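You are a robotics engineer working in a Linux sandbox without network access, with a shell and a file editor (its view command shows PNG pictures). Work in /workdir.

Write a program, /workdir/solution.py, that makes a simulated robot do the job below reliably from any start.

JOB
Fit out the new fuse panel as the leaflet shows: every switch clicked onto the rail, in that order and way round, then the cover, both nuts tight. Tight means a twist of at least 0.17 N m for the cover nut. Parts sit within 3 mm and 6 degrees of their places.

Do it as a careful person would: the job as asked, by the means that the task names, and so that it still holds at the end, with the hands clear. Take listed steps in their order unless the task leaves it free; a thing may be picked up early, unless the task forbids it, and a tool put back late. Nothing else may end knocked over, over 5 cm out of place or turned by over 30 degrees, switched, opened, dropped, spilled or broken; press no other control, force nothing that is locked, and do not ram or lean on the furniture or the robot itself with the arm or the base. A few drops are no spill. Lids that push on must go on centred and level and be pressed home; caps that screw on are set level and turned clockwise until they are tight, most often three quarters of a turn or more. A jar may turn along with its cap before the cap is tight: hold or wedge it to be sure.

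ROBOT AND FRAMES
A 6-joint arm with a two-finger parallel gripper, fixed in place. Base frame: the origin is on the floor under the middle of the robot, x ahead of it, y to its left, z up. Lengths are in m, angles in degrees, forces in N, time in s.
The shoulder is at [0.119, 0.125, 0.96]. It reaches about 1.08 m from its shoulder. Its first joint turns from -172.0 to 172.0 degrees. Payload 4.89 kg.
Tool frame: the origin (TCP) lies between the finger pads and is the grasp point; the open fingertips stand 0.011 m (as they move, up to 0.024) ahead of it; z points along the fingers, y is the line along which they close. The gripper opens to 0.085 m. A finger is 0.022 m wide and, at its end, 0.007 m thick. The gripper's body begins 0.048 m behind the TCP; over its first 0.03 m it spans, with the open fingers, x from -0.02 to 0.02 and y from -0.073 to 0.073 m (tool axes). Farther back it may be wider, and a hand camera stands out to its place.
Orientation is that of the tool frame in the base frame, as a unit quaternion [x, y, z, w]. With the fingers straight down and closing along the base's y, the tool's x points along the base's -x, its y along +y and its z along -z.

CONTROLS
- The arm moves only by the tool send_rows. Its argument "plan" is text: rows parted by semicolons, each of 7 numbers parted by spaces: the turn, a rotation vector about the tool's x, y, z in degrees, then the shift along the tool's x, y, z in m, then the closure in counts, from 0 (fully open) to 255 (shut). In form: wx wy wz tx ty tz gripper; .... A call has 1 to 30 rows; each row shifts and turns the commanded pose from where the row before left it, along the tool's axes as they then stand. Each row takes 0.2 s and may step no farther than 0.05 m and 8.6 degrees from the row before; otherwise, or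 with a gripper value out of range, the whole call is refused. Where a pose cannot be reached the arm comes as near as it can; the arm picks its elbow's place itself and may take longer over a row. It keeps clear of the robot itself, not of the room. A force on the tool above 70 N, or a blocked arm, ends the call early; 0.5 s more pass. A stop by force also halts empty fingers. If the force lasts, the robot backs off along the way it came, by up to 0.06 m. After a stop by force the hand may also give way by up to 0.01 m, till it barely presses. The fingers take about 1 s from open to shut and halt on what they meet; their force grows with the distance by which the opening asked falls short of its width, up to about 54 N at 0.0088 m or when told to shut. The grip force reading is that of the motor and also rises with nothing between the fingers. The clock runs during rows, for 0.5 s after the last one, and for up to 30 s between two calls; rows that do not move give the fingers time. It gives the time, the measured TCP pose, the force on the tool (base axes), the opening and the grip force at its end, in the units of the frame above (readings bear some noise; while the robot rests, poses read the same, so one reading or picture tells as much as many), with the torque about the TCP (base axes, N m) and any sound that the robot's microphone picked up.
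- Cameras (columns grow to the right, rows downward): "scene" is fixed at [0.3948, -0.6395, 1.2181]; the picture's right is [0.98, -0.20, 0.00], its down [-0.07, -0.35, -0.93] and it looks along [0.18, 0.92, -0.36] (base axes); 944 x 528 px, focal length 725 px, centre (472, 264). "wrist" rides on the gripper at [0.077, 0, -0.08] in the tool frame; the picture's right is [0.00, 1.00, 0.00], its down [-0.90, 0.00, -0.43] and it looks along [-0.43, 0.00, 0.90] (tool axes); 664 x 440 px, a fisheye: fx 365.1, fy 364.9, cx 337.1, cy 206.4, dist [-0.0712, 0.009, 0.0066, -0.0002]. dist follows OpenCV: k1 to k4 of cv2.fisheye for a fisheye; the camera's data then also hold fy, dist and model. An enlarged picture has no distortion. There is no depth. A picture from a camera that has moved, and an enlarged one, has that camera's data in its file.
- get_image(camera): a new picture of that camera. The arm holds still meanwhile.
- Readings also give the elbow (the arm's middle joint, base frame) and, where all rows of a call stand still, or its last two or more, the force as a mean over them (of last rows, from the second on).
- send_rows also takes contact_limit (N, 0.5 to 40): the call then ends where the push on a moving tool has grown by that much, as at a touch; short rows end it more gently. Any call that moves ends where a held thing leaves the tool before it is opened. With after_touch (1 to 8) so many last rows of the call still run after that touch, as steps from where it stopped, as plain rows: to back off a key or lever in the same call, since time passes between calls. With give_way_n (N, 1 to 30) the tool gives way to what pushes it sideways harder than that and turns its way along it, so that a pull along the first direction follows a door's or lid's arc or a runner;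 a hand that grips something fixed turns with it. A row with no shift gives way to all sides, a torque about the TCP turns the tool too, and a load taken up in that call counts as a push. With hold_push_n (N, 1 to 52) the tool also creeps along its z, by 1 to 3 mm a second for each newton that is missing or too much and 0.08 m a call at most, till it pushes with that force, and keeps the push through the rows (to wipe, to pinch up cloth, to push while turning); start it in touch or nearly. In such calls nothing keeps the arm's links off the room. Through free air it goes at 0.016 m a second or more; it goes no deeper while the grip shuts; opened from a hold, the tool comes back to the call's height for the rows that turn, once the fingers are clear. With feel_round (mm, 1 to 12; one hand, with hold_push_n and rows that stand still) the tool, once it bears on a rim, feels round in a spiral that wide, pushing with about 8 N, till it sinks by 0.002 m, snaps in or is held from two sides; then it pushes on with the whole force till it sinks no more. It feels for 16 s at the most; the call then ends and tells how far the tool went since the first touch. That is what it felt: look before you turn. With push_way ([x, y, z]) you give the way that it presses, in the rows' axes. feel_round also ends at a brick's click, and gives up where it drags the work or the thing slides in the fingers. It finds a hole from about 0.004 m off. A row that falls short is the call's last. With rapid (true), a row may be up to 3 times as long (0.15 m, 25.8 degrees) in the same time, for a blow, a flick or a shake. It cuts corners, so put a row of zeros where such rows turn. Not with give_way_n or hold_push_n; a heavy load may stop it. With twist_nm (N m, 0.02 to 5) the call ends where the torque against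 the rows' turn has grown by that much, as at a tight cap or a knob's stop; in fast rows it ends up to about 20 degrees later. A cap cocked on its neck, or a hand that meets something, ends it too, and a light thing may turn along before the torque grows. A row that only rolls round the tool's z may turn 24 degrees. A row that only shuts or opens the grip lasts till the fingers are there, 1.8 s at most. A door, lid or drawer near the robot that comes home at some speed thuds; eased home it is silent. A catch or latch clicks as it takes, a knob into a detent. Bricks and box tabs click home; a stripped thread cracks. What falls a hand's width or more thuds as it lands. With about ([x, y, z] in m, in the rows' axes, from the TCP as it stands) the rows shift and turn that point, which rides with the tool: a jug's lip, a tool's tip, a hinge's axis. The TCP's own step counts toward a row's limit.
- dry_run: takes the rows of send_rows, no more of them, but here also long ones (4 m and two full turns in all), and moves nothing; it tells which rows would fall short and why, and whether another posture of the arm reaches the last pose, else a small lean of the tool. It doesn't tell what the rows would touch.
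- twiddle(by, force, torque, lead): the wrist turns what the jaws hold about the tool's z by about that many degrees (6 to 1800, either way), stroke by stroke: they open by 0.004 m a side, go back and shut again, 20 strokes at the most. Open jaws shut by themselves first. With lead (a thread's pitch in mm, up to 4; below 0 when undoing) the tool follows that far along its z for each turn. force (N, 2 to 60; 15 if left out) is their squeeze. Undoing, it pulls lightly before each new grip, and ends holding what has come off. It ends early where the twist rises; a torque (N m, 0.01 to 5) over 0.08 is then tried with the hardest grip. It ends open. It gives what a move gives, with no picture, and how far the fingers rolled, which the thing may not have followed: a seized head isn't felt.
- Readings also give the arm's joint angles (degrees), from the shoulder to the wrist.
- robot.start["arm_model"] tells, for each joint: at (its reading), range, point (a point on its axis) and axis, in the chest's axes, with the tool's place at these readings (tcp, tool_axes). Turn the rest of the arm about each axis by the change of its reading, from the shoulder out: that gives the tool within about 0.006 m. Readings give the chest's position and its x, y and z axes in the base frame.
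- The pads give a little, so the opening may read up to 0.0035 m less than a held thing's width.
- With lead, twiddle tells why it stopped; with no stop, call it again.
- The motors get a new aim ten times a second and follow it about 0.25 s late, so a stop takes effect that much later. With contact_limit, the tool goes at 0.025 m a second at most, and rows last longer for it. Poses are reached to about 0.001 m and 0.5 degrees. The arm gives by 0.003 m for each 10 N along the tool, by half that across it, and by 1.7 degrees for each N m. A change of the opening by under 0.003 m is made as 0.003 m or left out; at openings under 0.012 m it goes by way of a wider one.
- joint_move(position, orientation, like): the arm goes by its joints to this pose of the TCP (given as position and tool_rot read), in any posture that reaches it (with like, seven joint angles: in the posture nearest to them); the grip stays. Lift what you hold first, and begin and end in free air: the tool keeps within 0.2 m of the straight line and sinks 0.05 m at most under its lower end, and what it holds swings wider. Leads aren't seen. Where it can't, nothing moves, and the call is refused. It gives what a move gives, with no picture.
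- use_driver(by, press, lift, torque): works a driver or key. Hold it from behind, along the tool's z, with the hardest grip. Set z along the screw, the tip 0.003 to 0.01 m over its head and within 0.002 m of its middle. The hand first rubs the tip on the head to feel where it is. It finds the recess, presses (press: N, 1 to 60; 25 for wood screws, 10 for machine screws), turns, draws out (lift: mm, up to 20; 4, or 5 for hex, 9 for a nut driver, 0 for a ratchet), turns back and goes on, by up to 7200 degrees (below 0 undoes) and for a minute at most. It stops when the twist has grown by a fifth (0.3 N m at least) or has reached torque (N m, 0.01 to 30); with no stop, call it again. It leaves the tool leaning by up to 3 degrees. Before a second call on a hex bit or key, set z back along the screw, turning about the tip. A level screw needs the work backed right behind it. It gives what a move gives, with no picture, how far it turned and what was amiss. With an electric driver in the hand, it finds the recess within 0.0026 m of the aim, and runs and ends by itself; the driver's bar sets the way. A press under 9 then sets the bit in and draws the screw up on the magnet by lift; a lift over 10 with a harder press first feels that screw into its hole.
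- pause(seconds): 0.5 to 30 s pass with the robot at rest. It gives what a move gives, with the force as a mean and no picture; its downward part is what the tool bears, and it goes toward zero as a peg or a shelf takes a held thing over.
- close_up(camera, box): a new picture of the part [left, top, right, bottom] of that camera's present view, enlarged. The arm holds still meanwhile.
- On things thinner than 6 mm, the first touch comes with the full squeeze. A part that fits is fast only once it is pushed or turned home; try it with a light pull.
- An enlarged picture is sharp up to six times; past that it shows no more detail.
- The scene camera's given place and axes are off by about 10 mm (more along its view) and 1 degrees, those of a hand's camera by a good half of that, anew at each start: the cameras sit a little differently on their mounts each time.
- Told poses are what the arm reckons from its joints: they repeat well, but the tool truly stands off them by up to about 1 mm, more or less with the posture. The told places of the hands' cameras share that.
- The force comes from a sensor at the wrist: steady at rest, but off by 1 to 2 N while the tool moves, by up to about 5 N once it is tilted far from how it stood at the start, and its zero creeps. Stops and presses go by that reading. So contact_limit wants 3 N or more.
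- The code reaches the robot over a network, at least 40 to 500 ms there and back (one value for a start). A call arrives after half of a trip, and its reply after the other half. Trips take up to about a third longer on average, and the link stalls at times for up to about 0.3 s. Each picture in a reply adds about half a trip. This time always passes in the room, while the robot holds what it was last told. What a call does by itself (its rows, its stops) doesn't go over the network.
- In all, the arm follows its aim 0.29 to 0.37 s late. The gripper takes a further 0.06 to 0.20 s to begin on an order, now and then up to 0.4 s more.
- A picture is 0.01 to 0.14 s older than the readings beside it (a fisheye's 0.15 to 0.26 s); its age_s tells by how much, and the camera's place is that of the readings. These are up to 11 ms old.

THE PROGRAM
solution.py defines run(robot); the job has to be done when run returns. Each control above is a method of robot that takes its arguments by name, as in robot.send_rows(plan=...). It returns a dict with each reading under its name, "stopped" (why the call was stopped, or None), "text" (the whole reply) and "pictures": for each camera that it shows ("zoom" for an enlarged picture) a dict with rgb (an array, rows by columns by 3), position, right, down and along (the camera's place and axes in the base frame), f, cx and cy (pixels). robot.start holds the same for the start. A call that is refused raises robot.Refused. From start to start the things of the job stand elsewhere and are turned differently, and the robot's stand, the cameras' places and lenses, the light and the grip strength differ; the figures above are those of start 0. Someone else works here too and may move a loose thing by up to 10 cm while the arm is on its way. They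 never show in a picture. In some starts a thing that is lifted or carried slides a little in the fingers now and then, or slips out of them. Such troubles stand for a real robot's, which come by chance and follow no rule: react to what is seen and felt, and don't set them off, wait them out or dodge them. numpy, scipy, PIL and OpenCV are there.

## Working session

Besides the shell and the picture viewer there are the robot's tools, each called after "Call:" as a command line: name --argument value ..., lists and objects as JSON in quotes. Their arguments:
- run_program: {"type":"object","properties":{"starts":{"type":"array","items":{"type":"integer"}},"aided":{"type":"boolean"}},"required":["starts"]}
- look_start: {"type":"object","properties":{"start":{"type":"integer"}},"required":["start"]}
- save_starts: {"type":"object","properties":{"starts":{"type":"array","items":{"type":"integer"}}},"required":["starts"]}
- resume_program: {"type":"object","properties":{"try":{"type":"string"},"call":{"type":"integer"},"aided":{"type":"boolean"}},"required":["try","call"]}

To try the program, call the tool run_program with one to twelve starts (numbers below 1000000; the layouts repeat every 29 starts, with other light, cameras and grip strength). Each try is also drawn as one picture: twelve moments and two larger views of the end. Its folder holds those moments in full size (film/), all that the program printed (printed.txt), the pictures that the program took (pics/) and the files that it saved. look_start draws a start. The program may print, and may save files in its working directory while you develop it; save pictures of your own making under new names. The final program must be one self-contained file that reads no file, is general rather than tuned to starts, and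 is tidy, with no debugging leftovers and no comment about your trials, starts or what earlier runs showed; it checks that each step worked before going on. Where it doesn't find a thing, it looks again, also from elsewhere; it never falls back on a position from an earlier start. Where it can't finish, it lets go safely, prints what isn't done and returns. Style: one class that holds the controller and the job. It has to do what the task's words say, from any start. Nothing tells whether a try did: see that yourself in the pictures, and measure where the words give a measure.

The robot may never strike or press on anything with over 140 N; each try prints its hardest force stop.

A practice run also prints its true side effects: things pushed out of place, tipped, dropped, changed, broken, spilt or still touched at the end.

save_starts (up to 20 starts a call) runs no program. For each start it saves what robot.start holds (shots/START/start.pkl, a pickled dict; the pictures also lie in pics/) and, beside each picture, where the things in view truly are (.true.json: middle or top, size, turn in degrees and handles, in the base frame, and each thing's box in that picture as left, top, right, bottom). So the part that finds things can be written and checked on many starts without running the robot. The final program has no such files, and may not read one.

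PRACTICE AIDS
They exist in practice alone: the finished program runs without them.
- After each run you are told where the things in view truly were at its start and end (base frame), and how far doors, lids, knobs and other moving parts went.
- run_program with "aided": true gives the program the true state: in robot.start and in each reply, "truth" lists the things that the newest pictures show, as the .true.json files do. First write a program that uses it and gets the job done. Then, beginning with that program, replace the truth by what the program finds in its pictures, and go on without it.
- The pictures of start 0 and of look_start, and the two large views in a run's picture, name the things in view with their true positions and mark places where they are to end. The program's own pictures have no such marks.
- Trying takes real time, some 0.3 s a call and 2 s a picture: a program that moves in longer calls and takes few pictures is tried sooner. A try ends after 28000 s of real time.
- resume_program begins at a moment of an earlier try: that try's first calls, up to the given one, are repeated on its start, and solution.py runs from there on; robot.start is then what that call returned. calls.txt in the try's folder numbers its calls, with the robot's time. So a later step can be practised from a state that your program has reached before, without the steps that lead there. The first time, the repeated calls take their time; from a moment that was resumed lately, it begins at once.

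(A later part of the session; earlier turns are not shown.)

View /workdir/tmp/m1.png

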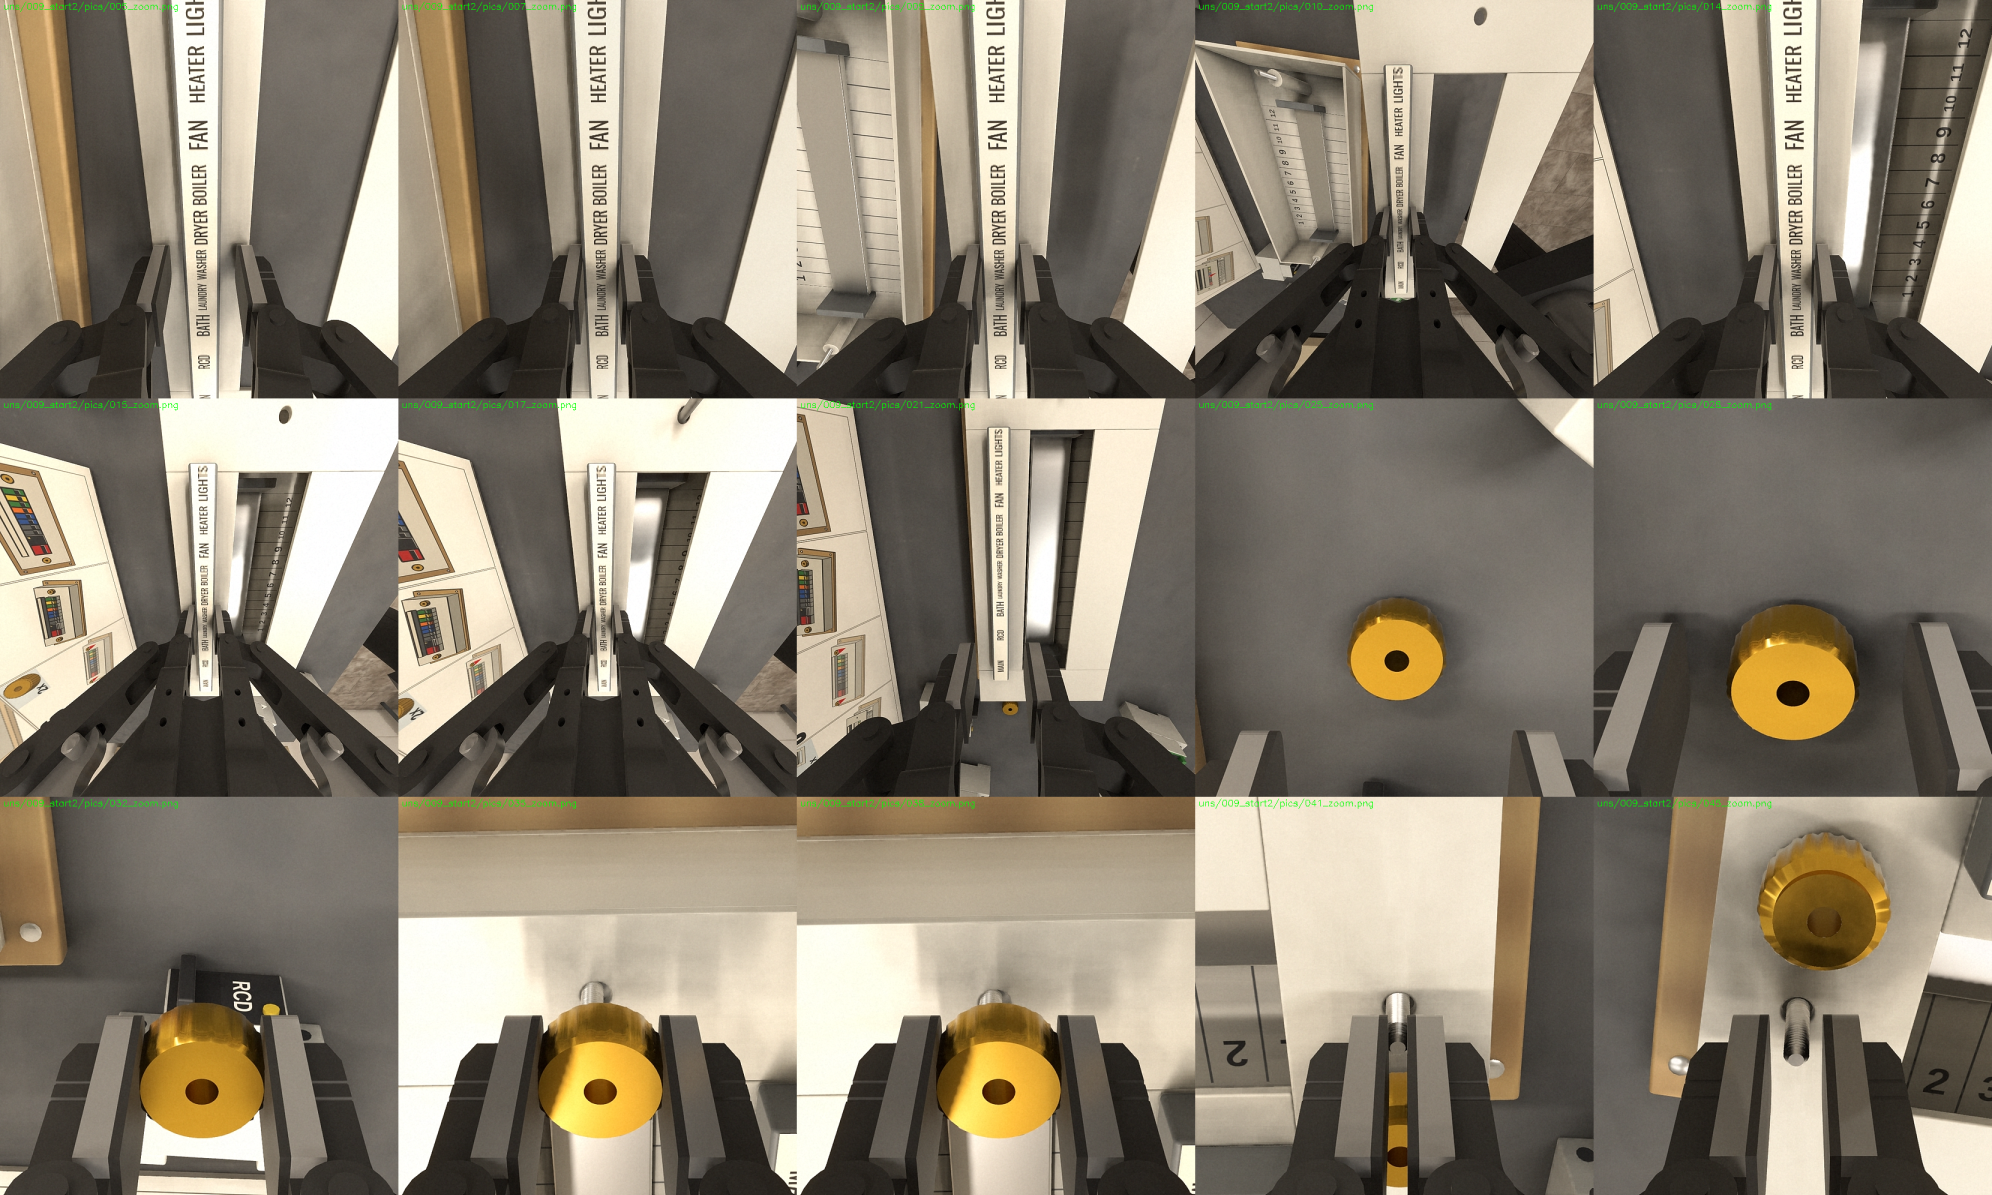

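```bash
cd /workdir; ls; echo; cat dev.py; echo ------; cat solution.py; echo ------; cat measure.py; echo -----; cat layouts.py
```

```text
__pycache__
dev.py
layouts.py
m2.py
m3.py
m4.py
measure.py
montage.py
pics
runs
shots
solution.py
start0
tmp

import numpy as np, pickle, time, cv2, json
from scipy.spatial.transform import Rotation as Rot
def rv(v): return Rot.from_rotvec(np.radians(v)).as_matrix()
def down(yaw):
    c,s=np.cos(np.radians(yaw)),np.sin(np.radians(yaw))
    return np.array([[-c,-s,0],[-s,c,0],[0,0,-1.]])
def load(f):
    d=json.load(open(f[:-4]+'.json')); d={k:(np.array(v) if isinstance(v,list) else v) for k,v in d.items()}
    d['rgb']=cv2.imread(f)[:,:,::-1].copy(); return d
def hit(pic,u,v,z):
    r=pic['along']+pic['right']*(u-pic['cx'])/pic['f']+pic['down']*(v-pic['cy'])/pic['f']
    return pic['position']+r*(z-pic['position'][2])/r[2]
class D:
    def __init__(s,robot):
        s.r=robot; s.last=robot.start; s.g=0
    @property
    def p(s): return np.array(s.last['position'])
    @property
    def R(s): return Rot.from_quat(s.last['tool_rot']).as_matrix()
    def rows(s,p,R,step=0.045,turn=8,n=None):
        p0,R0=s.p,s.R
        w=Rot.from_matrix(R0.T@R).as_rotvec()
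        n=n or max(1,int(np.ceil(max(np.linalg.norm(p-p0)/step,np.degrees(np.linalg.norm(w))/turn))))
        rows=[]
        for i in range(n):
            Ri=R0@Rot.from_rotvec(w*i/n).as_matrix()
            rows.append([*np.degrees(w/n),*(Ri.T@(p-p0)/n),s.g])
        return rows
    def send(s,rows,**k):
        s.last=s.r.send_rows(plan='; '.join(' '.join('%.5f'%x for x in r[:6])+' %d'%r[6] for r in rows),**k); return s.last
    def go(s,p,R=None,step=0.045,turn=8,**k):
        p=np.array(p,float); R=s.R if R is None else R
        rows=s.rows(p,R,step,turn)
        for i in range(0,len(rows),30): s.send(rows[i:i+30],**k)
        return s.last
    def grip(s,g,n=1):
        s.g=g; return s.send([[0]*6+[g]]*n)
    def cam_at(s,target,dist,yaw,tilt):
        R=down(yaw)@rv([0,tilt,0])
        al=R@np.array([-0.43,0,0.903])
        return np.array(target)-al*dist-R@np.array([0.077,0,-0.08]),R
    def zoom(s,half=166,c=(332,206),cam='wrist'):
        return s.r.close_up(camera=cam,box=[c[0]-half,c[1]-half,c[0]+half,c[1]+half])['pictures']['zoom']
    def show(s,tag=''):
        l=s.last
        extra=[x for x in l['text'].split('\n') if not x.split(':')[0] in ('time','position','tool_rot','ft_force','moment','grip_width','finger_force','joint angles','elbow','chest position','chest axes',"joints allow a turn about the tool's z of")]
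        print(tag,'t',l['time'],'p',l['position'],'F',l['ft_force'],'M',l['moment'],'w',l['grip_width'],l['finger_force'],'|',l['stopped'],extra)
class C(D):
    def __init__(s,robot):
        D.__init__(s,robot); s.cp=s.p; s.cR=s.R
    def send(s,rows,**k):
        D.send(s,rows,**k)
        if s.last['stopped']: s.cp,s.cR=s.p,s.R
        else:
            for r in rows: s.cp=s.cp+s.cR@np.array(r[3:6]); s.cR=s.cR@rv(r[:3])
        return s.last
    def rows(s,p,R,step=0.045,turn=8,n=None):
        p0,R0=s.cp,s.cR
        w=Rot.from_matrix(R0.T@R).as_rotvec()
        n=n or max(1,int(np.ceil(max(np.linalg.norm(p-p0)/step,np.degrees(np.linalg.norm(w))/turn))))
        return [[*np.degrees(w/n),*((R0@Rot.from_rotvec(w*i/n).as_matrix()).T@(p-p0)/n),s.g] for i in range(n)]
    def go(s,p,R=None,**k): return D.go(s,p,s.cR if R is None else R,**k)
    def by(s,v,**k): return s.go(s.cp+np.array(v),**k)
------
import sys; sys.path.insert(0,'/workdir')
from dev import *
B=np.array([0.6501,0.2257,0.740]); RB=rv([0,0,-45.56])
def rel(d,tag):
    l=d.last; print(tag,'t',l['time'],'box',((d.p-B)@RB*1000).round(1),'cmdz',((d.cp-B)@RB*1000).round(1)[2],'F',(np.array(l['ft_force'])@RB).round(1),'M',(np.array(l['moment'])@RB).round(2),l['grip_width'],l['stopped'] or '',[(k,l[k]) for k in l if k not in robot0 and 'stopped' not in k],[x for x in l['text'].split('\n') if x.split(':')[0] not in l])
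def run(robot):
    global robot0; robot0=set(robot.start)|{"joints allow a turn about the tool's z of",'mean force','truth'}
    d=C(robot)
    d.g=160
    S=np.array([0.5467,0.071,0.74]); RS=rv([0,0,-38]); R=down(-38+180)
    p=S+RS@[0,0.046,0.029]
    d.go(p+[0,0,0.15],R); d.go(p+[0,0,0.01]); d.go(p,step=0.005); d.zoom(200)
    d.grip(255); rel(d,'grip'); d.zoom(200)
    d.go(p+[0,0,0.12]); rel(d,'lift'); d.zoom(200); robot.close_up(camera='wrist',box=[40,0,624,440])
    R=down(-45.56+180)
    p=B+RB@[0,0.0468,0.067+0.029]
    d.go(p+[0,0,0.05],R); d.go(p+[0,0,0.022]); rel(d,'hover'); d.zoom(200); robot.close_up(camera='wrist',box=[40,0,624,440])
    d.go(p-[0,0,0.002],step=0.002,contact_limit=4); rel(d,'down')
    robot.close_up(camera='wrist',box=[40,0,624,440])
    d.grip(185); rel(d,'open'); d.by([0,0,0.12]); d.zoom(200)
    d.g=130
    S=np.array([0.5127,0.4128,0.74]); R=down(45)
    p=S+[0,0,0.0255]
    d.go(p+[0,0,0.2],R); d.go(p+[0,0,0.05]); d.zoom(100,(332,200)); d.go(p+[0,0,0.01]); d.go(p,step=0.005); d.zoom(100,(332,250))
    d.grip(255); rel(d,'grip')
    d.go(p+[0,0,0.12]); rel(d,'lift'); d.zoom(100,(332,250))
    p=B+RB@[-0.135,0.0008,0.070+0.0255]
    d.go(p+[0,0,0.06],down(-45.56));d.go(p+[0,0,0.018]); rel(d,'hover'); d.zoom(100,(332,250))
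    d.go(p-[0,0,0.002],step=0.001,contact_limit=3); rel(d,'down'); d.zoom(100,(332,250))
    for i in range(4):
        d.last=robot.twiddle(by=360,force=20,torque=0.25,lead=1.0); rel(d,'tw'); d.zoom(100,(332,250))
        print([t for t in robot.get_image(camera='wrist')['truth'] if t['centre'][2]>0.79 and 'leaf' not in t['name']])
    print(d.last['text'])
------
from dev import *
import glob
from scipy.optimize import least_squares
from scipy.ndimage import map_coordinates
def campose(p,dl):
    R=np.c_[p['right'],p['down'],p['along']]; U,_,V=np.linalg.svd(R); R=U@V
    return R@Rot.from_rotvec(dl[3:6]).as_matrix(), p['position']+R@dl[:3]
def proj(p,dl,X):
    R,t=campose(p,dl); c=(X-t)@R
    f=p['f']*(1+(dl[6] if len(dl)>6 else 0))
    return np.c_[p['cx']+f*c[:,0]/c[:,2],p['cy']+f*c[:,1]/c[:,2]]
def hidden(X,eye,boxes):
    d=eye-X; d=np.where(abs(d)<1e-9,1e-9,d); out=np.zeros(len(X),bool)
    for lo,hi in boxes:
        a=(np.array(lo)+2e-4-X)/d;b=(np.array(hi)-2e-4-X)/d
        t0=np.minimum(a,b).max(1);t1=np.maximum(a,b).min(1)
        out|=(t1>np.maximum(t0,0))
    return out
def rect(x0,x1,y0,y1,z,k=0):
    return [((x0,y0,z),(x1,y0,z),k),((x1,y0,z),(x1,y1,z),k),((x1,y1,z),(x0,y1,z),k),((x0,y1,z),(x0,y0,z),k)]
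def sample(segs,ns):
    P=[];T=[];K=[]
    for (a,b,k),n in zip(segs,ns):
        a=np.array(a);b=np.array(b);t=((np.arange(n)+1)/(n+1))[:,None]
        P.append(a+(b-a)*t);T.append(np.tile((b-a)/np.linalg.norm(b-a),(n,1)));K+= [k]*n
    return np.vstack(P),np.vstack(T),np.array(K)
def fit(pics,model,par,free,dl,freecam,ranges,out=None,step=0.004,fing=True):
    names=list(free)
    def pose(q): 
        return Rot.from_euler('zyx',[q['yaw'],q.get('ry',0),q.get('rx',0)],degrees=True).as_matrix()@q.get('R0',np.eye(3)) if 0 else Rot.from_rotvec(np.radians([q.get('rx',0),q.get('ry',0),0])).as_matrix()@Rot.from_euler('z',q['yaw'],degrees=True).as_matrix()@q.get('R0',np.eye(3)),np.array([q['x'],q['y'],q['z']])/1000
    segs,_=model(par); ns=[max(2,int(np.linalg.norm(np.subtract(b,a))/1000/step)) for a,b,k in segs]
    for rg in ranges:
        segs,boxes=model(par);P,T,K=sample(segs,ns);P=P/1000;boxes=np.array(boxes)/1000
        R,t=pose(par);obs=[]
        for p in pics:
            eye=(campose(p,dl)[1]-t)@R
            uv=proj(p,dl,P@R.T+t);d=proj(p,dl,(P+1e-4*T)@R.T+t)-uv;d/=np.linalg.norm(d,axis=1)[:,None];n=np.c_[-d[:,1],d[:,0]]
            ok=~hidden(P,eye,boxes)&(uv.min(1)>5)&(uv.max(1)<658)
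            if fing and p['f']<800: ok&=~((uv[:,1]>p['cy']+0.22*p['f'])&(abs(uv[:,0]-p['cx'])>0.33*p['f']))
            s=np.arange(-rg-1,rg+1.01,0.5);g=p['rgb'].astype(np.float32)
            prof=0
            for a in(-1.5,0,1.5):
                q=(uv[:,None]+a*d[:,None]+s[None,:,None]*n[:,None]-OFF).astype(np.float32)
                prof=prof+cv2.remap(g,q[...,0],q[...,1],cv2.INTER_CUBIC)/3
            gr=np.linalg.norm(prof[:,3:-1]-prof[:,1:-3],axis=2)
            ri=(prof[:,4:]+prof[:,:-4]-2*prof[:,2:-2]).mean(2)
            gr=np.where((K==1)[:,None],ri,gr);ss=s[2:-2]
            j=np.argmax(gr*np.exp(-0.5*(ss/rg)**2),1).clip(1,len(ss)-2);i=np.arange(len(j))
            a,b,c=gr[i,j-1],gr[i,j],gr[i,j+1];off=ss[j]+0.5*np.clip(0.5*(a-c)/np.minimum(a-2*b+c,-1e-6),-1,1)
            ok&=b>10
            obs.append((np.where(ok)[0],(uv+off[:,None]*n)[ok],n[ok]))
        def res(v):
            q=dict(par);q.update(zip(names,v));d2=dl.copy();d2[freecam]=v[len(names):]/1000
            P=sample(model(q)[0],ns)[0]/1000;R,t=pose(q);X=P@R.T+t
            return np.concatenate([((proj(p,d2,X[i])-m)*n).sum(1) for p,(i,m,n) in zip(pics,obs)])
        r=least_squares(res,np.r_[[par[k] for k in names],dl[freecam]*1000],loss='cauchy',f_scale=max(0.4,rg/5),x_scale=1,diff_step=None,max_nfev=15)
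        par=dict(par);par.update(zip(names,r.x));dl=dl.copy();dl[freecam]=r.x[len(names):]/1000
    print('med res',np.median(abs(r.fun)),len(r.fun),{k:round(float(par[k]),2) for k in names},np.round(dl*1000,2))
    if out:
        ims=[]
        segs,boxes=model(par);P,T,K=sample(segs,ns);R,t=pose(par)
        for p,(i,m,n) in zip(pics,obs):
            im=cv2.resize(p['rgb'][:,:,::-1],None,fx=2,fy=2,interpolation=cv2.INTER_CUBIC)
            for u in proj(p,dl,P[i]/1000@R.T+t): cv2.circle(im,(int((u[0]+.5-OFF)*2),int((u[1]+.5-OFF)*2)),1,(0,0,255),-1)
            ims.append(im)
        for k,im in enumerate(ims): cv2.imwrite(f'{out}{k}.png',im)
    return par,dl
OFF=0.5
def boxmodel(q):
    s=rect(-q['ox'],q['ox'],-q['oy'],q['oy'],q['h'])+rect(-q['ix'],q['ix'],-q['iy'],q['iy'],q['h'])
    s+=rect(-q['bx'],q['bx'],-q['by'],q['by'],q['bh'])
    for i in range(1,12):
        x=(i-6)*q['pitch']+q['x0']
        s+=[((x,24,q['fl']),(x,44,q['fl']),1),((x,-24,q['fl']),(x,-44,q['fl']),1)]
    s+=[((-100,y*q['rw'],q['rh']),(100,y*q['rw'],q['rh']),0) for y in(-1,1)]
    s+=rect(q['s0'],q['s1'],-q['sw'],q['sw'],q['sh'])+rect(-q['s1'],-q['s0'],-q['sw'],q['sw'],q['sh'])
    b=[((-q['ox'],-q['oy'],0),(q['ox'],-q['iy'],q['h'])),((-q['ox'],q['iy'],0),(q['ox'],q['oy'],q['h'])),((-q['ox'],-q['oy'],0),(-q['ix'],q['oy'],q['h'])),((q['ix'],-q['oy'],0),(q['ox'],q['oy'],q['h'])),((-q['ox'],-q['oy'],0),(q['ox'],q['oy'],q['fl'])),((-110,-q['rw'],0),(110,q['rw'],q['rh'])),((q['s0'],-q['sw'],0),(q['s1'],q['sw'],q['sh'])),((-q['s1'],-q['sw'],0),(-q['s0'],q['sw'],q['sh']))]
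    return s,b
F=sorted(glob.glob('runs/004_start2/pics/*zoom.png'))
if __name__=='__main__':
    pics=[load(f) for f in F[:9]]
    # rough triangulation from picked corners (montage coordinates)
    k=1992/1932
    pts={'rim_fl':[(0,582,217),(1,1195,191),(2,1428,76),(3,193,752),(4,1053,681),(5,1885,1047),(6,453,1812),(7,1160,1919),(8,1559,1865)],
         'rim_fr':[(0,70,217),(1,741,193),(2,1502,531),(3,197,1201),(4,704,1058),(5,1524,668),(6,527,1349),(7,1159,1303),(8,1875,1549)],
         'rim_bl':[(0,539,407),(1,1195,395),(2,1721,78),(3,398,754),(4,1218,868),(5,1725,1174),(6,273,1812),(7,881,1919)],
         'rim_br':[(0,121,407),(1,744,397),(2,1679,531),(3,400,1202),(4,865,1184),(5,1363,859),(6,231,1348),(7,879,1303),(8,1732,1406)],
         'board_fl':[(0,573,188),(2,1443,45)],'board_bl':[(2,1721,46)],
         'stud_l':[(0,536,330),(1,1178,291),(2,1573,123),(3,294,770),(4,1124,801),(6,363,1812),(7,1023,1906),(8,1500,1790)],
         'stud_r':[(0,118,330),(1,760,293),(2,1586,530),(3,297,1187),(5,1457,790),(6,381,1395),(7,1023,1319),(8,1793,1491)],
         'post_l':[(0,528,321),(1,1168,292),(2,1577,123),(3,294,777),(4,1116,802),(7,1021,1883),(8,1507,1783)],
         'stop_l_out_back':[(0,493,336),(1,1130,325),(2,1619,157),(3,326,819),(4,1102,852),(7,977,1825)],
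         'rail':[(0,183,277),(1,831,276)],
         'line6_back':[(0,329,368),(1,970,378)]}
    pts.pop('board_bl')
    keys=list(pts)
    def res(v):
        r=[]
        for j,kk in enumerate(keys):
            for i,u,w in pts[kk]:
                r+=list(proj(pics[i],v[:6],v[6+3*j:9+3*j][None])[0]-np.array([u*k-664*(i%3),w*k-664*(i//3)]))
        return np.array(r)
    r=least_squares(res,np.r_[np.zeros(6),np.tile([0.66,0.24,0.8],len(keys))],loss='soft_l1')
    X=r.x[6:].reshape(-1,3);print(r.x[:6],np.abs(r.fun).mean())
    c=X[:4].mean(0);e=X[1]-X[0]+X[3]-X[2];yaw=np.degrees(np.arctan2(e[1],e[0]));print(c,yaw);c[2]=0.74
    for kk,x in zip(keys,X): print(kk,np.round((x-c)@rv([0,0,yaw])*1000,1))
-----
import json,pickle,numpy as np,cv2
def truth(s):
    t={}
    for c in ['scene','wrist']:
        for x in json.load(open(f'/workdir/shots/{s}/pics/000_{c}.true.json'))['things']: t[tuple(x['centre'])]=x
    return list(t.values())
if __name__=='__main__':
    tiles=[]
    c,s_=np.cos(np.radians(-45)),np.sin(np.radians(-45))
    T=np.array([[c,s_],[-s_,c]])
    for s in range(29):
        im=np.full((300,480,3),60,np.uint8)
        def px(p):
            q=T@np.array(p[:2]); return (int(240+(q[0]-0.15)*400),int(290-(q[1]-0.3)*400))
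        t=truth(s)
        cv2.circle(im,px([0.06,0]),int(0.90*400),(0,0,255),1)
        for x in t:
            yaw=np.radians(x['yaw']);sz=x['size']
            R=np.array([[np.cos(yaw),-np.sin(yaw)],[np.sin(yaw),np.cos(yaw)]])
            a,b=(sz[0],sz[1]) if x['tilt']<5 else (sz[2],sz[1])
            P=[px(np.array(x['centre'][:2])+R@np.array([i*a/2,j*b/2])) for i,j in((-1,-1),(1,-1),(1,1),(-1,1))]
            col={'gre':(0,200,0),'blu':(255,100,0),'ora':(0,120,255),'yel':(0,255,255),'mai':(0,0,255),'ear':(0,0,0)}.get(x['name'][:3],(255,255,255))
            if x['name'].startswith('grey'): col=(180,180,180)
            cv2.polylines(im,[np.array(P)],True,col,1)
            cv2.line(im,px(x['centre']),px(np.array(x['centre'][:2])+R@np.array([0,0.06])),col,1)
        cv2.putText(im,str(s),(5,20),0,0.6,(255,255,255))
        tiles.append(im)
        d=[(round(float(np.hypot(x['centre'][0]-0.06,x['centre'][1])),3),x['name']) for x in t if 'leaf' not in x['name']]
        print(s,sorted(d)[-2:],min(d),[(x['name'][:4],x['yaw'],x['tilt']) for x in t if 'switch' in x['name']],[int(x['yaw']) for x in t if 'breaker' in x['name']],t[0]['foot_top_z'])
    tiles.append(tiles[0]*0);tiles.append(tiles[0]*0);tiles.append(tiles[0]*0)
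    cv2.imwrite('tmp/m1.png',np.vstack([np.hstack(tiles[i*4:i*4+4]) for i in range(8)]))
```

View /workdir/start0/pics/000_scene.png

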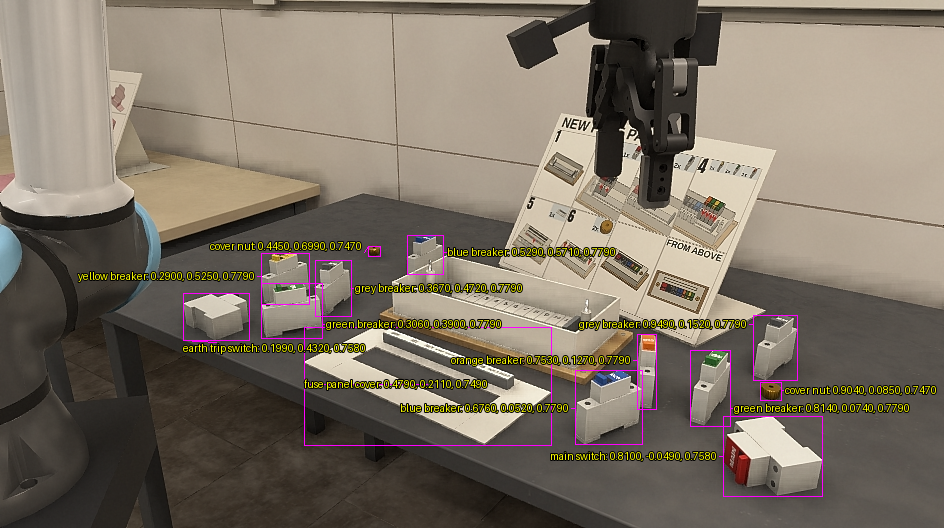

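View /workdir/start0/pics/000_wrist.png

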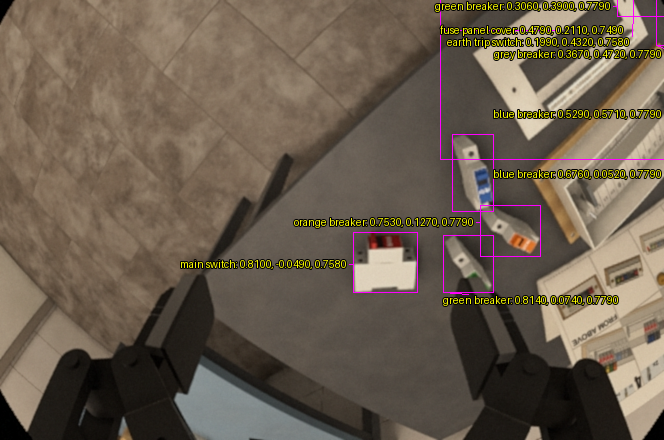

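```bash
cd /workdir; cat runs/009_start2/calls.txt | cut -c1-170; cat runs/009_start2/printed.txt | cut -c1-300; python3 layouts.py | cut -c1-260
```

```text
1 4.4 s send_rows
2 6.0 s send_rows
3 7.4 s send_rows
4 7.5 s close_up
5 9.2 s send_rows
6 9.3 s close_up
7 10.7 s send_rows
8 10.8 s close_up
9 11.0 s close_up
10 12.8 s send_rows
11 13.8 s send_rows
12 13.9 s close_up
13 14.1 s close_up
14 17.7 s send_rows
15 17.8 s close_up
16 19.0 s send_rows
17 20.4 s send_rows
18 20.5 s close_up
19 23.8 s send_rows
20 25.4 s send_rows
21 25.5 s close_up
22 26.5 s send_rows
23 27.9 s send_rows
24 28.0 s close_up
25 29.6 s send_rows
26 31.1 s send_rows
27 31.1 s close_up
28 34.4 s send_rows
29 35.4 s send_rows
30 35.7 s close_up
31 37.6 s send_rows
32 37.7 s close_up
33 58.8 s twiddle
34 58.9 s close_up
35 59.1 s get_image
36 100.3 s twiddle
37 100.4 s close_up
38 100.5 s get_image
39 133.4 s twiddle
40 133.5 s close_up
41 133.6 s get_image
42 209.1 s twiddle
43 209.2 s close_up
44 209.3 s get_image
grip t 9.2 box [  32.  -136.6   29.1] cmdz 29.0 F [ 0.6 -0.3  0.1] M [0.13 0.13 0.  ] 0.016  [] []
lift t 10.7 box [  31.5 -136.9  149.2] cmdz 149.0 F [ 1.2  0.4 -1.8] M [-0.03  0.16 -0.02] 0.016  [] []
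hover t 13.8 box [-1.000e-01  4.700e+01  1.186e+02] cmdz 118.0 F [ 0.4 -0.1 -1.2] M [0.06 0.08 0.03] 0.016  [] []
down t 17.7 box [ 0.  47.3 95.6] cmdz 95.6 F [ 0.8 -0.1 -0.2] M [ 0.08 -0.06  0.04] 0.016 stopped in row 13: the force on the tool changed by as much as was asked; the commanded pose now lies on the row's line, as far along as the tool got [] []
open t 19.0 box [-0.  47.2 95.6] cmdz 95.6 F [ 0.7 -0.4  0.2] M [0.06 0.11 0.02] 0.0232  [] []
grip t 29.6 box [-230.    34.7   25.7] cmdz 25.5 F [0.4 0.1 0.4] M [-0.05  0.05  0.03] 0.0232  [] []
lift t 31.1 box [-229.7   33.8  145.2] cmdz 145.5 F [ 0.8 -0.1 -0.7] M [-0.01  0.12 -0.01] 0.0232  [] []
hover t 35.4 box [-134.7    1.2  113.1] cmdz 113.5 F [ 0.6  0.2 -0.2] M [-0.03  0.07  0.04] 0.0232  [] []
down t 37.6 box [-134.7    1.3  109.5] cmdz 109.5 F [1.  0.6 0.2] M [-0.06  0.13  0.02] 0.0232 stopped in row 6: the force on the tool changed by as much as was asked; the commanded pose now lies on the row's line, as far along as the tool got [] []
tw t 58.8 box [-134.7    2.   106.4] cmdz 109.5 F [ 0.1 -0.6 -0.2] M [0.06 0.01 0.02] 0.0042 the grip shut on nothing [('fingers rolled', 90.0), ('strokes', 2)] []
[{'name': 'fuse panel cover', 'centre': [0.651, 0.227, 0.815], 'size': [0.31, 0.14, 0.019], 'yaw': -45.0, 'tilt': 0, 'foot_top_z': [0.806, 0.825]}, {'name': 'cover nut', 'centre': [0.576, 0.342, 0.816], 'size': [0.024, 0.024, 0.014], 'yaw': 90.0, 'tilt': 180, 'foot_top_z': [0.809, 0.823]}]
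tw t 100.3 box [-134.4   -1.5  105.2] cmdz 109.5 F [ 0.4 -0.2 -0.4] M [0.04 0.06 0.  ] 0.0099 the twist at the wrist rose to the torque asked for [('fingers rolled', 128.0), ('strokes', 4)] []
[{'name': 'fuse panel cover', 'centre': [0.651, 0.227, 0.815], 'size': [0.31, 0.14, 0.019], 'yaw': -45.0, 'tilt': 0, 'foot_top_z': [0.806, 0.825]}, {'name': 'cover nut', 'centre': [0.576, 0.342, 0.816], 'size': [0.024, 0.024, 0.014], 'yaw': 90.0, 'tilt': 180, 'foot_top_z': [0.809, 0.823]}]
tw t 133.4 box [-134.5   -1.2  105.5] cmdz 109.5 F [ 0.6 -0.3 -0.4] M [0.04 0.09 0.01] 0.011  [('fingers rolled', 360.0), ('strokes', 3)] []
[{'name': 'fuse panel cover', 'centre': [0.651, 0.227, 0.815], 'size': [0.31, 0.14, 0.019], 'yaw': -45.0, 'tilt': 0, 'foot_top_z': [0.806, 0.825]}, {'name': 'cover nut', 'centre': [0.576, 0.342, 0.816], 'size': [0.024, 0.024, 0.014], 'yaw': 90.0, 'tilt': 180, 'foot_top_z': [0.809, 0.823]}]
tw t 209.1 box [-134.9   -1.   105.5] cmdz 109.5 F [ 0.4 -0.7 -0.1] M [0.1  0.09 0.03] 0.011 the twist at the wrist rose to the torque asked for [('fingers rolled', 337.0), ('strokes', 7)] []
[{'name': 'fuse panel cover', 'centre': [0.651, 0.227, 0.815], 'size': [0.31, 0.14, 0.019], 'yaw': -45.0, 'tilt': 0, 'foot_top_z': [0.806, 0.825]}, {'name': 'cover nut', 'centre': [0.576, 0.342, 0.816], 'size': [0.024, 0.024, 0.014], 'yaw': 90.0, 'tilt': 180, 'foot_top_z': [0.809, 0.823]}]
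time: 209.1
position: [0.5549, 0.3213, 0.8455]
tool_rot: [-0.478, 0.878, 0.005, 0.007]
ft_force: [-0.2, -0.8, -0.1]
mean force: [-0.18, -0.63, -0.3]
moment: [0.13, -0.01, 0.03]
grip_width: 0.011
finger_force: 0.1
joint angles: [19.6, 24.7, 0.0, 106.8, 132.2, 89.3, -37.6]
elbow: [0.2249, 0.0661, 1.346]
chest position: [-0.0, -0.0002, 0.9601]
chest axes: [[1.0, 0.0, 0.0], [0.0, 1.0, 0.0], [0.0, 0.0, 1.0]]
fingers rolled: 337.0
strokes: 7
stopped: the twist at the wrist rose to the torque asked for
0 [(0.848, 'cover nut'), (0.902, 'grey breaker')] (0.454, 'earth trip switch') [('main', -176.0, 90), ('eart', 38.0, 90)] [-29, -56, -69, -44, -23, -75, -46, -46] [0.74, 0.759]
1 [(0.852, 'green breaker'), (0.932, 'cover nut')] (0.519, 'fuse panel cover') [('main', -27.0, 0), ('eart', 66.0, 90)] [-33, -70, -78, -56, -33, -43, -46, -72] [0.74, 0.759]
2 [(0.863, 'cover nut'), (0.947, 'grey breaker')] (0.407, 'green breaker') [('main', -142.0, 90), ('eart', -140.0, 90)] [-82, -19, -61, -64, -43, -70, -84, -68] [0.74, 0.759]
3 [(0.854, 'cover nut'), (0.862, 'green breaker')] (0.438, 'cover nut') [('main', 144.0, 90), ('eart', 160.0, 90)] [-21, -13, -56, -80, -46, -41, -19, -35] [0.74, 0.759]
4 [(0.787, 'grey breaker'), (0.971, 'main switch')] (0.404, 'cover nut') [('main', 98.0, 90), ('eart', 25.0, 90)] [-74, -71, -44, -22, -53, -29, -56, -63] [0.74, 0.759]
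5 [(0.899, 'grey breaker'), (0.9, 'blue breaker')] (0.536, 'fuse panel cover') [('main', -71.0, 90), ('eart', -128.0, 0)] [-43, -51, -36, -72, -51, -27, -15, -63] [0.74, 0.759]
6 [(0.803, 'green breaker'), (0.819, 'grey breaker')] (0.418, 'yellow breaker') [('main', -41.0, 0), ('eart', -48.0, 90)] [-44, -16, -41, -13, -60, -73, -58, -51] [0.74, 0.759]
7 [(0.848, 'earth trip switch'), (0.918, 'main switch')] (0.469, 'green breaker') [('main', 81.0, 90), ('eart', -161.0, 90)] [-21, -32, -37, -27, -46, -30, -16, -26] [0.74, 0.759]
8 [(0.816, 'green breaker'), (0.899, 'grey breaker')] (0.364, 'green breaker') [('main', -4.0, 90), ('eart', -8.0, 90)] [-63, -42, -46, -13, -61, -45, -39, -66] [0.74, 0.759]
9 [(0.794, 'green breaker'), (0.826, 'grey breaker')] (0.477, 'fuse panel cover') [('main', -42.0, 0), ('eart', -163.0, 90)] [-35, -35, -57, -32, -50, -57, -30, -33] [0.74, 0.759]
10 [(0.8, 'green breaker'), (0.848, 'grey breaker')] (0.497, 'yellow breaker') [('main', 138.0, 90), ('eart', 124.0, 90)] [-35, -62, -65, -65, -35, -46, -76, -36] [0.74, 0.759]
11 [(0.867, 'grey breaker'), (0.926, 'main switch')] (0.492, 'green breaker') [('main', 95.0, 90), ('eart', -43.0, 90)] [-70, -21, -35, -56, -31, -44, -50, -35] [0.74, 0.759]
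12 [(0.887, 'green breaker'), (0.94, 'grey breaker')] (0.572, 'fuse panel cover') [('main', -20.0, 90), ('eart', -90.0, 90)] [-56, -48, -51, -65, -78, -69, -35, -19] [0.74, 0.759]
13 [(0.959, 'main switch'), (1.018, 'grey breaker')] (0.57, 'cover nut') [('main', 130.0, 90), ('eart', 88.0, 90)] [-35, -16, -35, -70, -64, -26, -44, -28] [0.74, 0.759]
14 [(0.839, 'main switch'), (0.904, 'grey breaker')] (0.495, 'fuse panel cover') [('main', -24.0, 0), ('eart', -142.0, 0)] [-46, -10, -42, -18, -68, -29, -22, -49] [0.74, 0.759]
15 [(0.895, 'earth trip switch'), (0.903, 'blue breaker')] (0.599, 'cover nut') [('main', -36.0, 90), ('eart', -144.0, 90)] [-22, -19, -44, -41, -48, -35, -67, -32] [0.74, 0.759]
16 [(0.749, 'cover nut'), (0.801, 'grey breaker')] (0.36, 'green breaker') [('main', -150.0, 90), ('eart', 61.0, 90)] [-72, -59, -64, -59, -58, -48, -9, -36] [0.74, 0.759]
17 [(0.814, 'blue breaker'), (0.93, 'main switch')] (0.55, 'yellow breaker') [('main', 54.0, 90), ('eart', -42.0, 90)] [-19, -44, -46, -49, -23, -51, -33, -44] [0.74, 0.759]
18 [(0.865, 'green breaker'), (0.936, 'main switch')] (0.46, 'green breaker') [('main', -109.0, 90), ('eart', 166.0, 90)] [-73, -34, -24, -42, -78, -45, -39, -46] [0.74, 0.759]
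19 [(0.822, 'cover nut'), (0.827, 'grey breaker')] (0.485, 'grey breaker') [('main', -130.0, 90), ('eart', 36.0, 90)] [-69, -59, -62, -68, -68, -74, -11, -37] [0.74, 0.759]
20 [(0.878, 'grey breaker'), (0.903, 'main switch')] (0.502, 'fuse panel cover') [('main', -26.0, 90), ('eart', -117.0, 90)] [-46, -51, -50, -8, -61, -49, -38, -27] [0.74, 0.759]
21 [(0.828, 'main switch'), (0.843, 'grey breaker')] (0.497, 'fuse panel cover') [('main', 121.0, 90), ('eart', 95.0, 90)] [-38, -8, -36, -72, -38, -24, -16, -66] [0.74, 0.759]
22 [(0.892, 'green breaker'), (0.934, 'main switch')] (0.473, 'grey breaker') [('main', 109.0, 90), ('eart', -132.0, 90)] [-58, -77, -55, -28, -73, -35, -61, -31] [0.74, 0.759]
23 [(0.916, 'grey breaker'), (0.97, 'green breaker')] (0.502, 'grey breaker') [('main', 161.0, 0), ('eart', 40.0, 90)] [-42, -29, -8, -37, -78, -21, -73, -49] [0.74, 0.759]
24 [(0.859, 'green breaker'), (0.913, 'grey breaker')] (0.516, 'fuse panel cover') [('main', 53.0, 90), ('eart', -72.0, 90)] [-63, -30, -76, -31, -58, -45, -52, -26] [0.74, 0.759]
25 [(0.807, 'grey breaker'), (0.987, 'main switch')] (0.445, 'cover nut') [('main', -29.0, 90), ('eart', -36.0, 90)] [-22, -64, -44, -56, -52, -67, -61, -14] [0.74, 0.759]
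26 [(0.817, 'main switch'), (0.933, 'grey breaker')] (0.503, 'fuse panel cover') [('main', -3.0, 90), ('eart', -84.0, 90)] [-26, -39, -35, -42, -66, -39, -28, -38] [0.74, 0.759]
27 [(0.974, 'grey breaker'), (0.989, 'main switch')] (0.549, 'cover nut') [('main', -172.0, 90), ('eart', 150.0, 90)] [-29, -70, -54, -58, -25, -46, -29, -28] [0.74, 0.759]
28 [(0.829, 'grey breaker'), (0.839, 'main switch')] (0.493, 'yellow breaker') [('main', 98.0, 90), ('eart', -94.0, 90)] [-63, -55, -30, -36, -61, -47, -58, -55] [0.74, 0.759]
```

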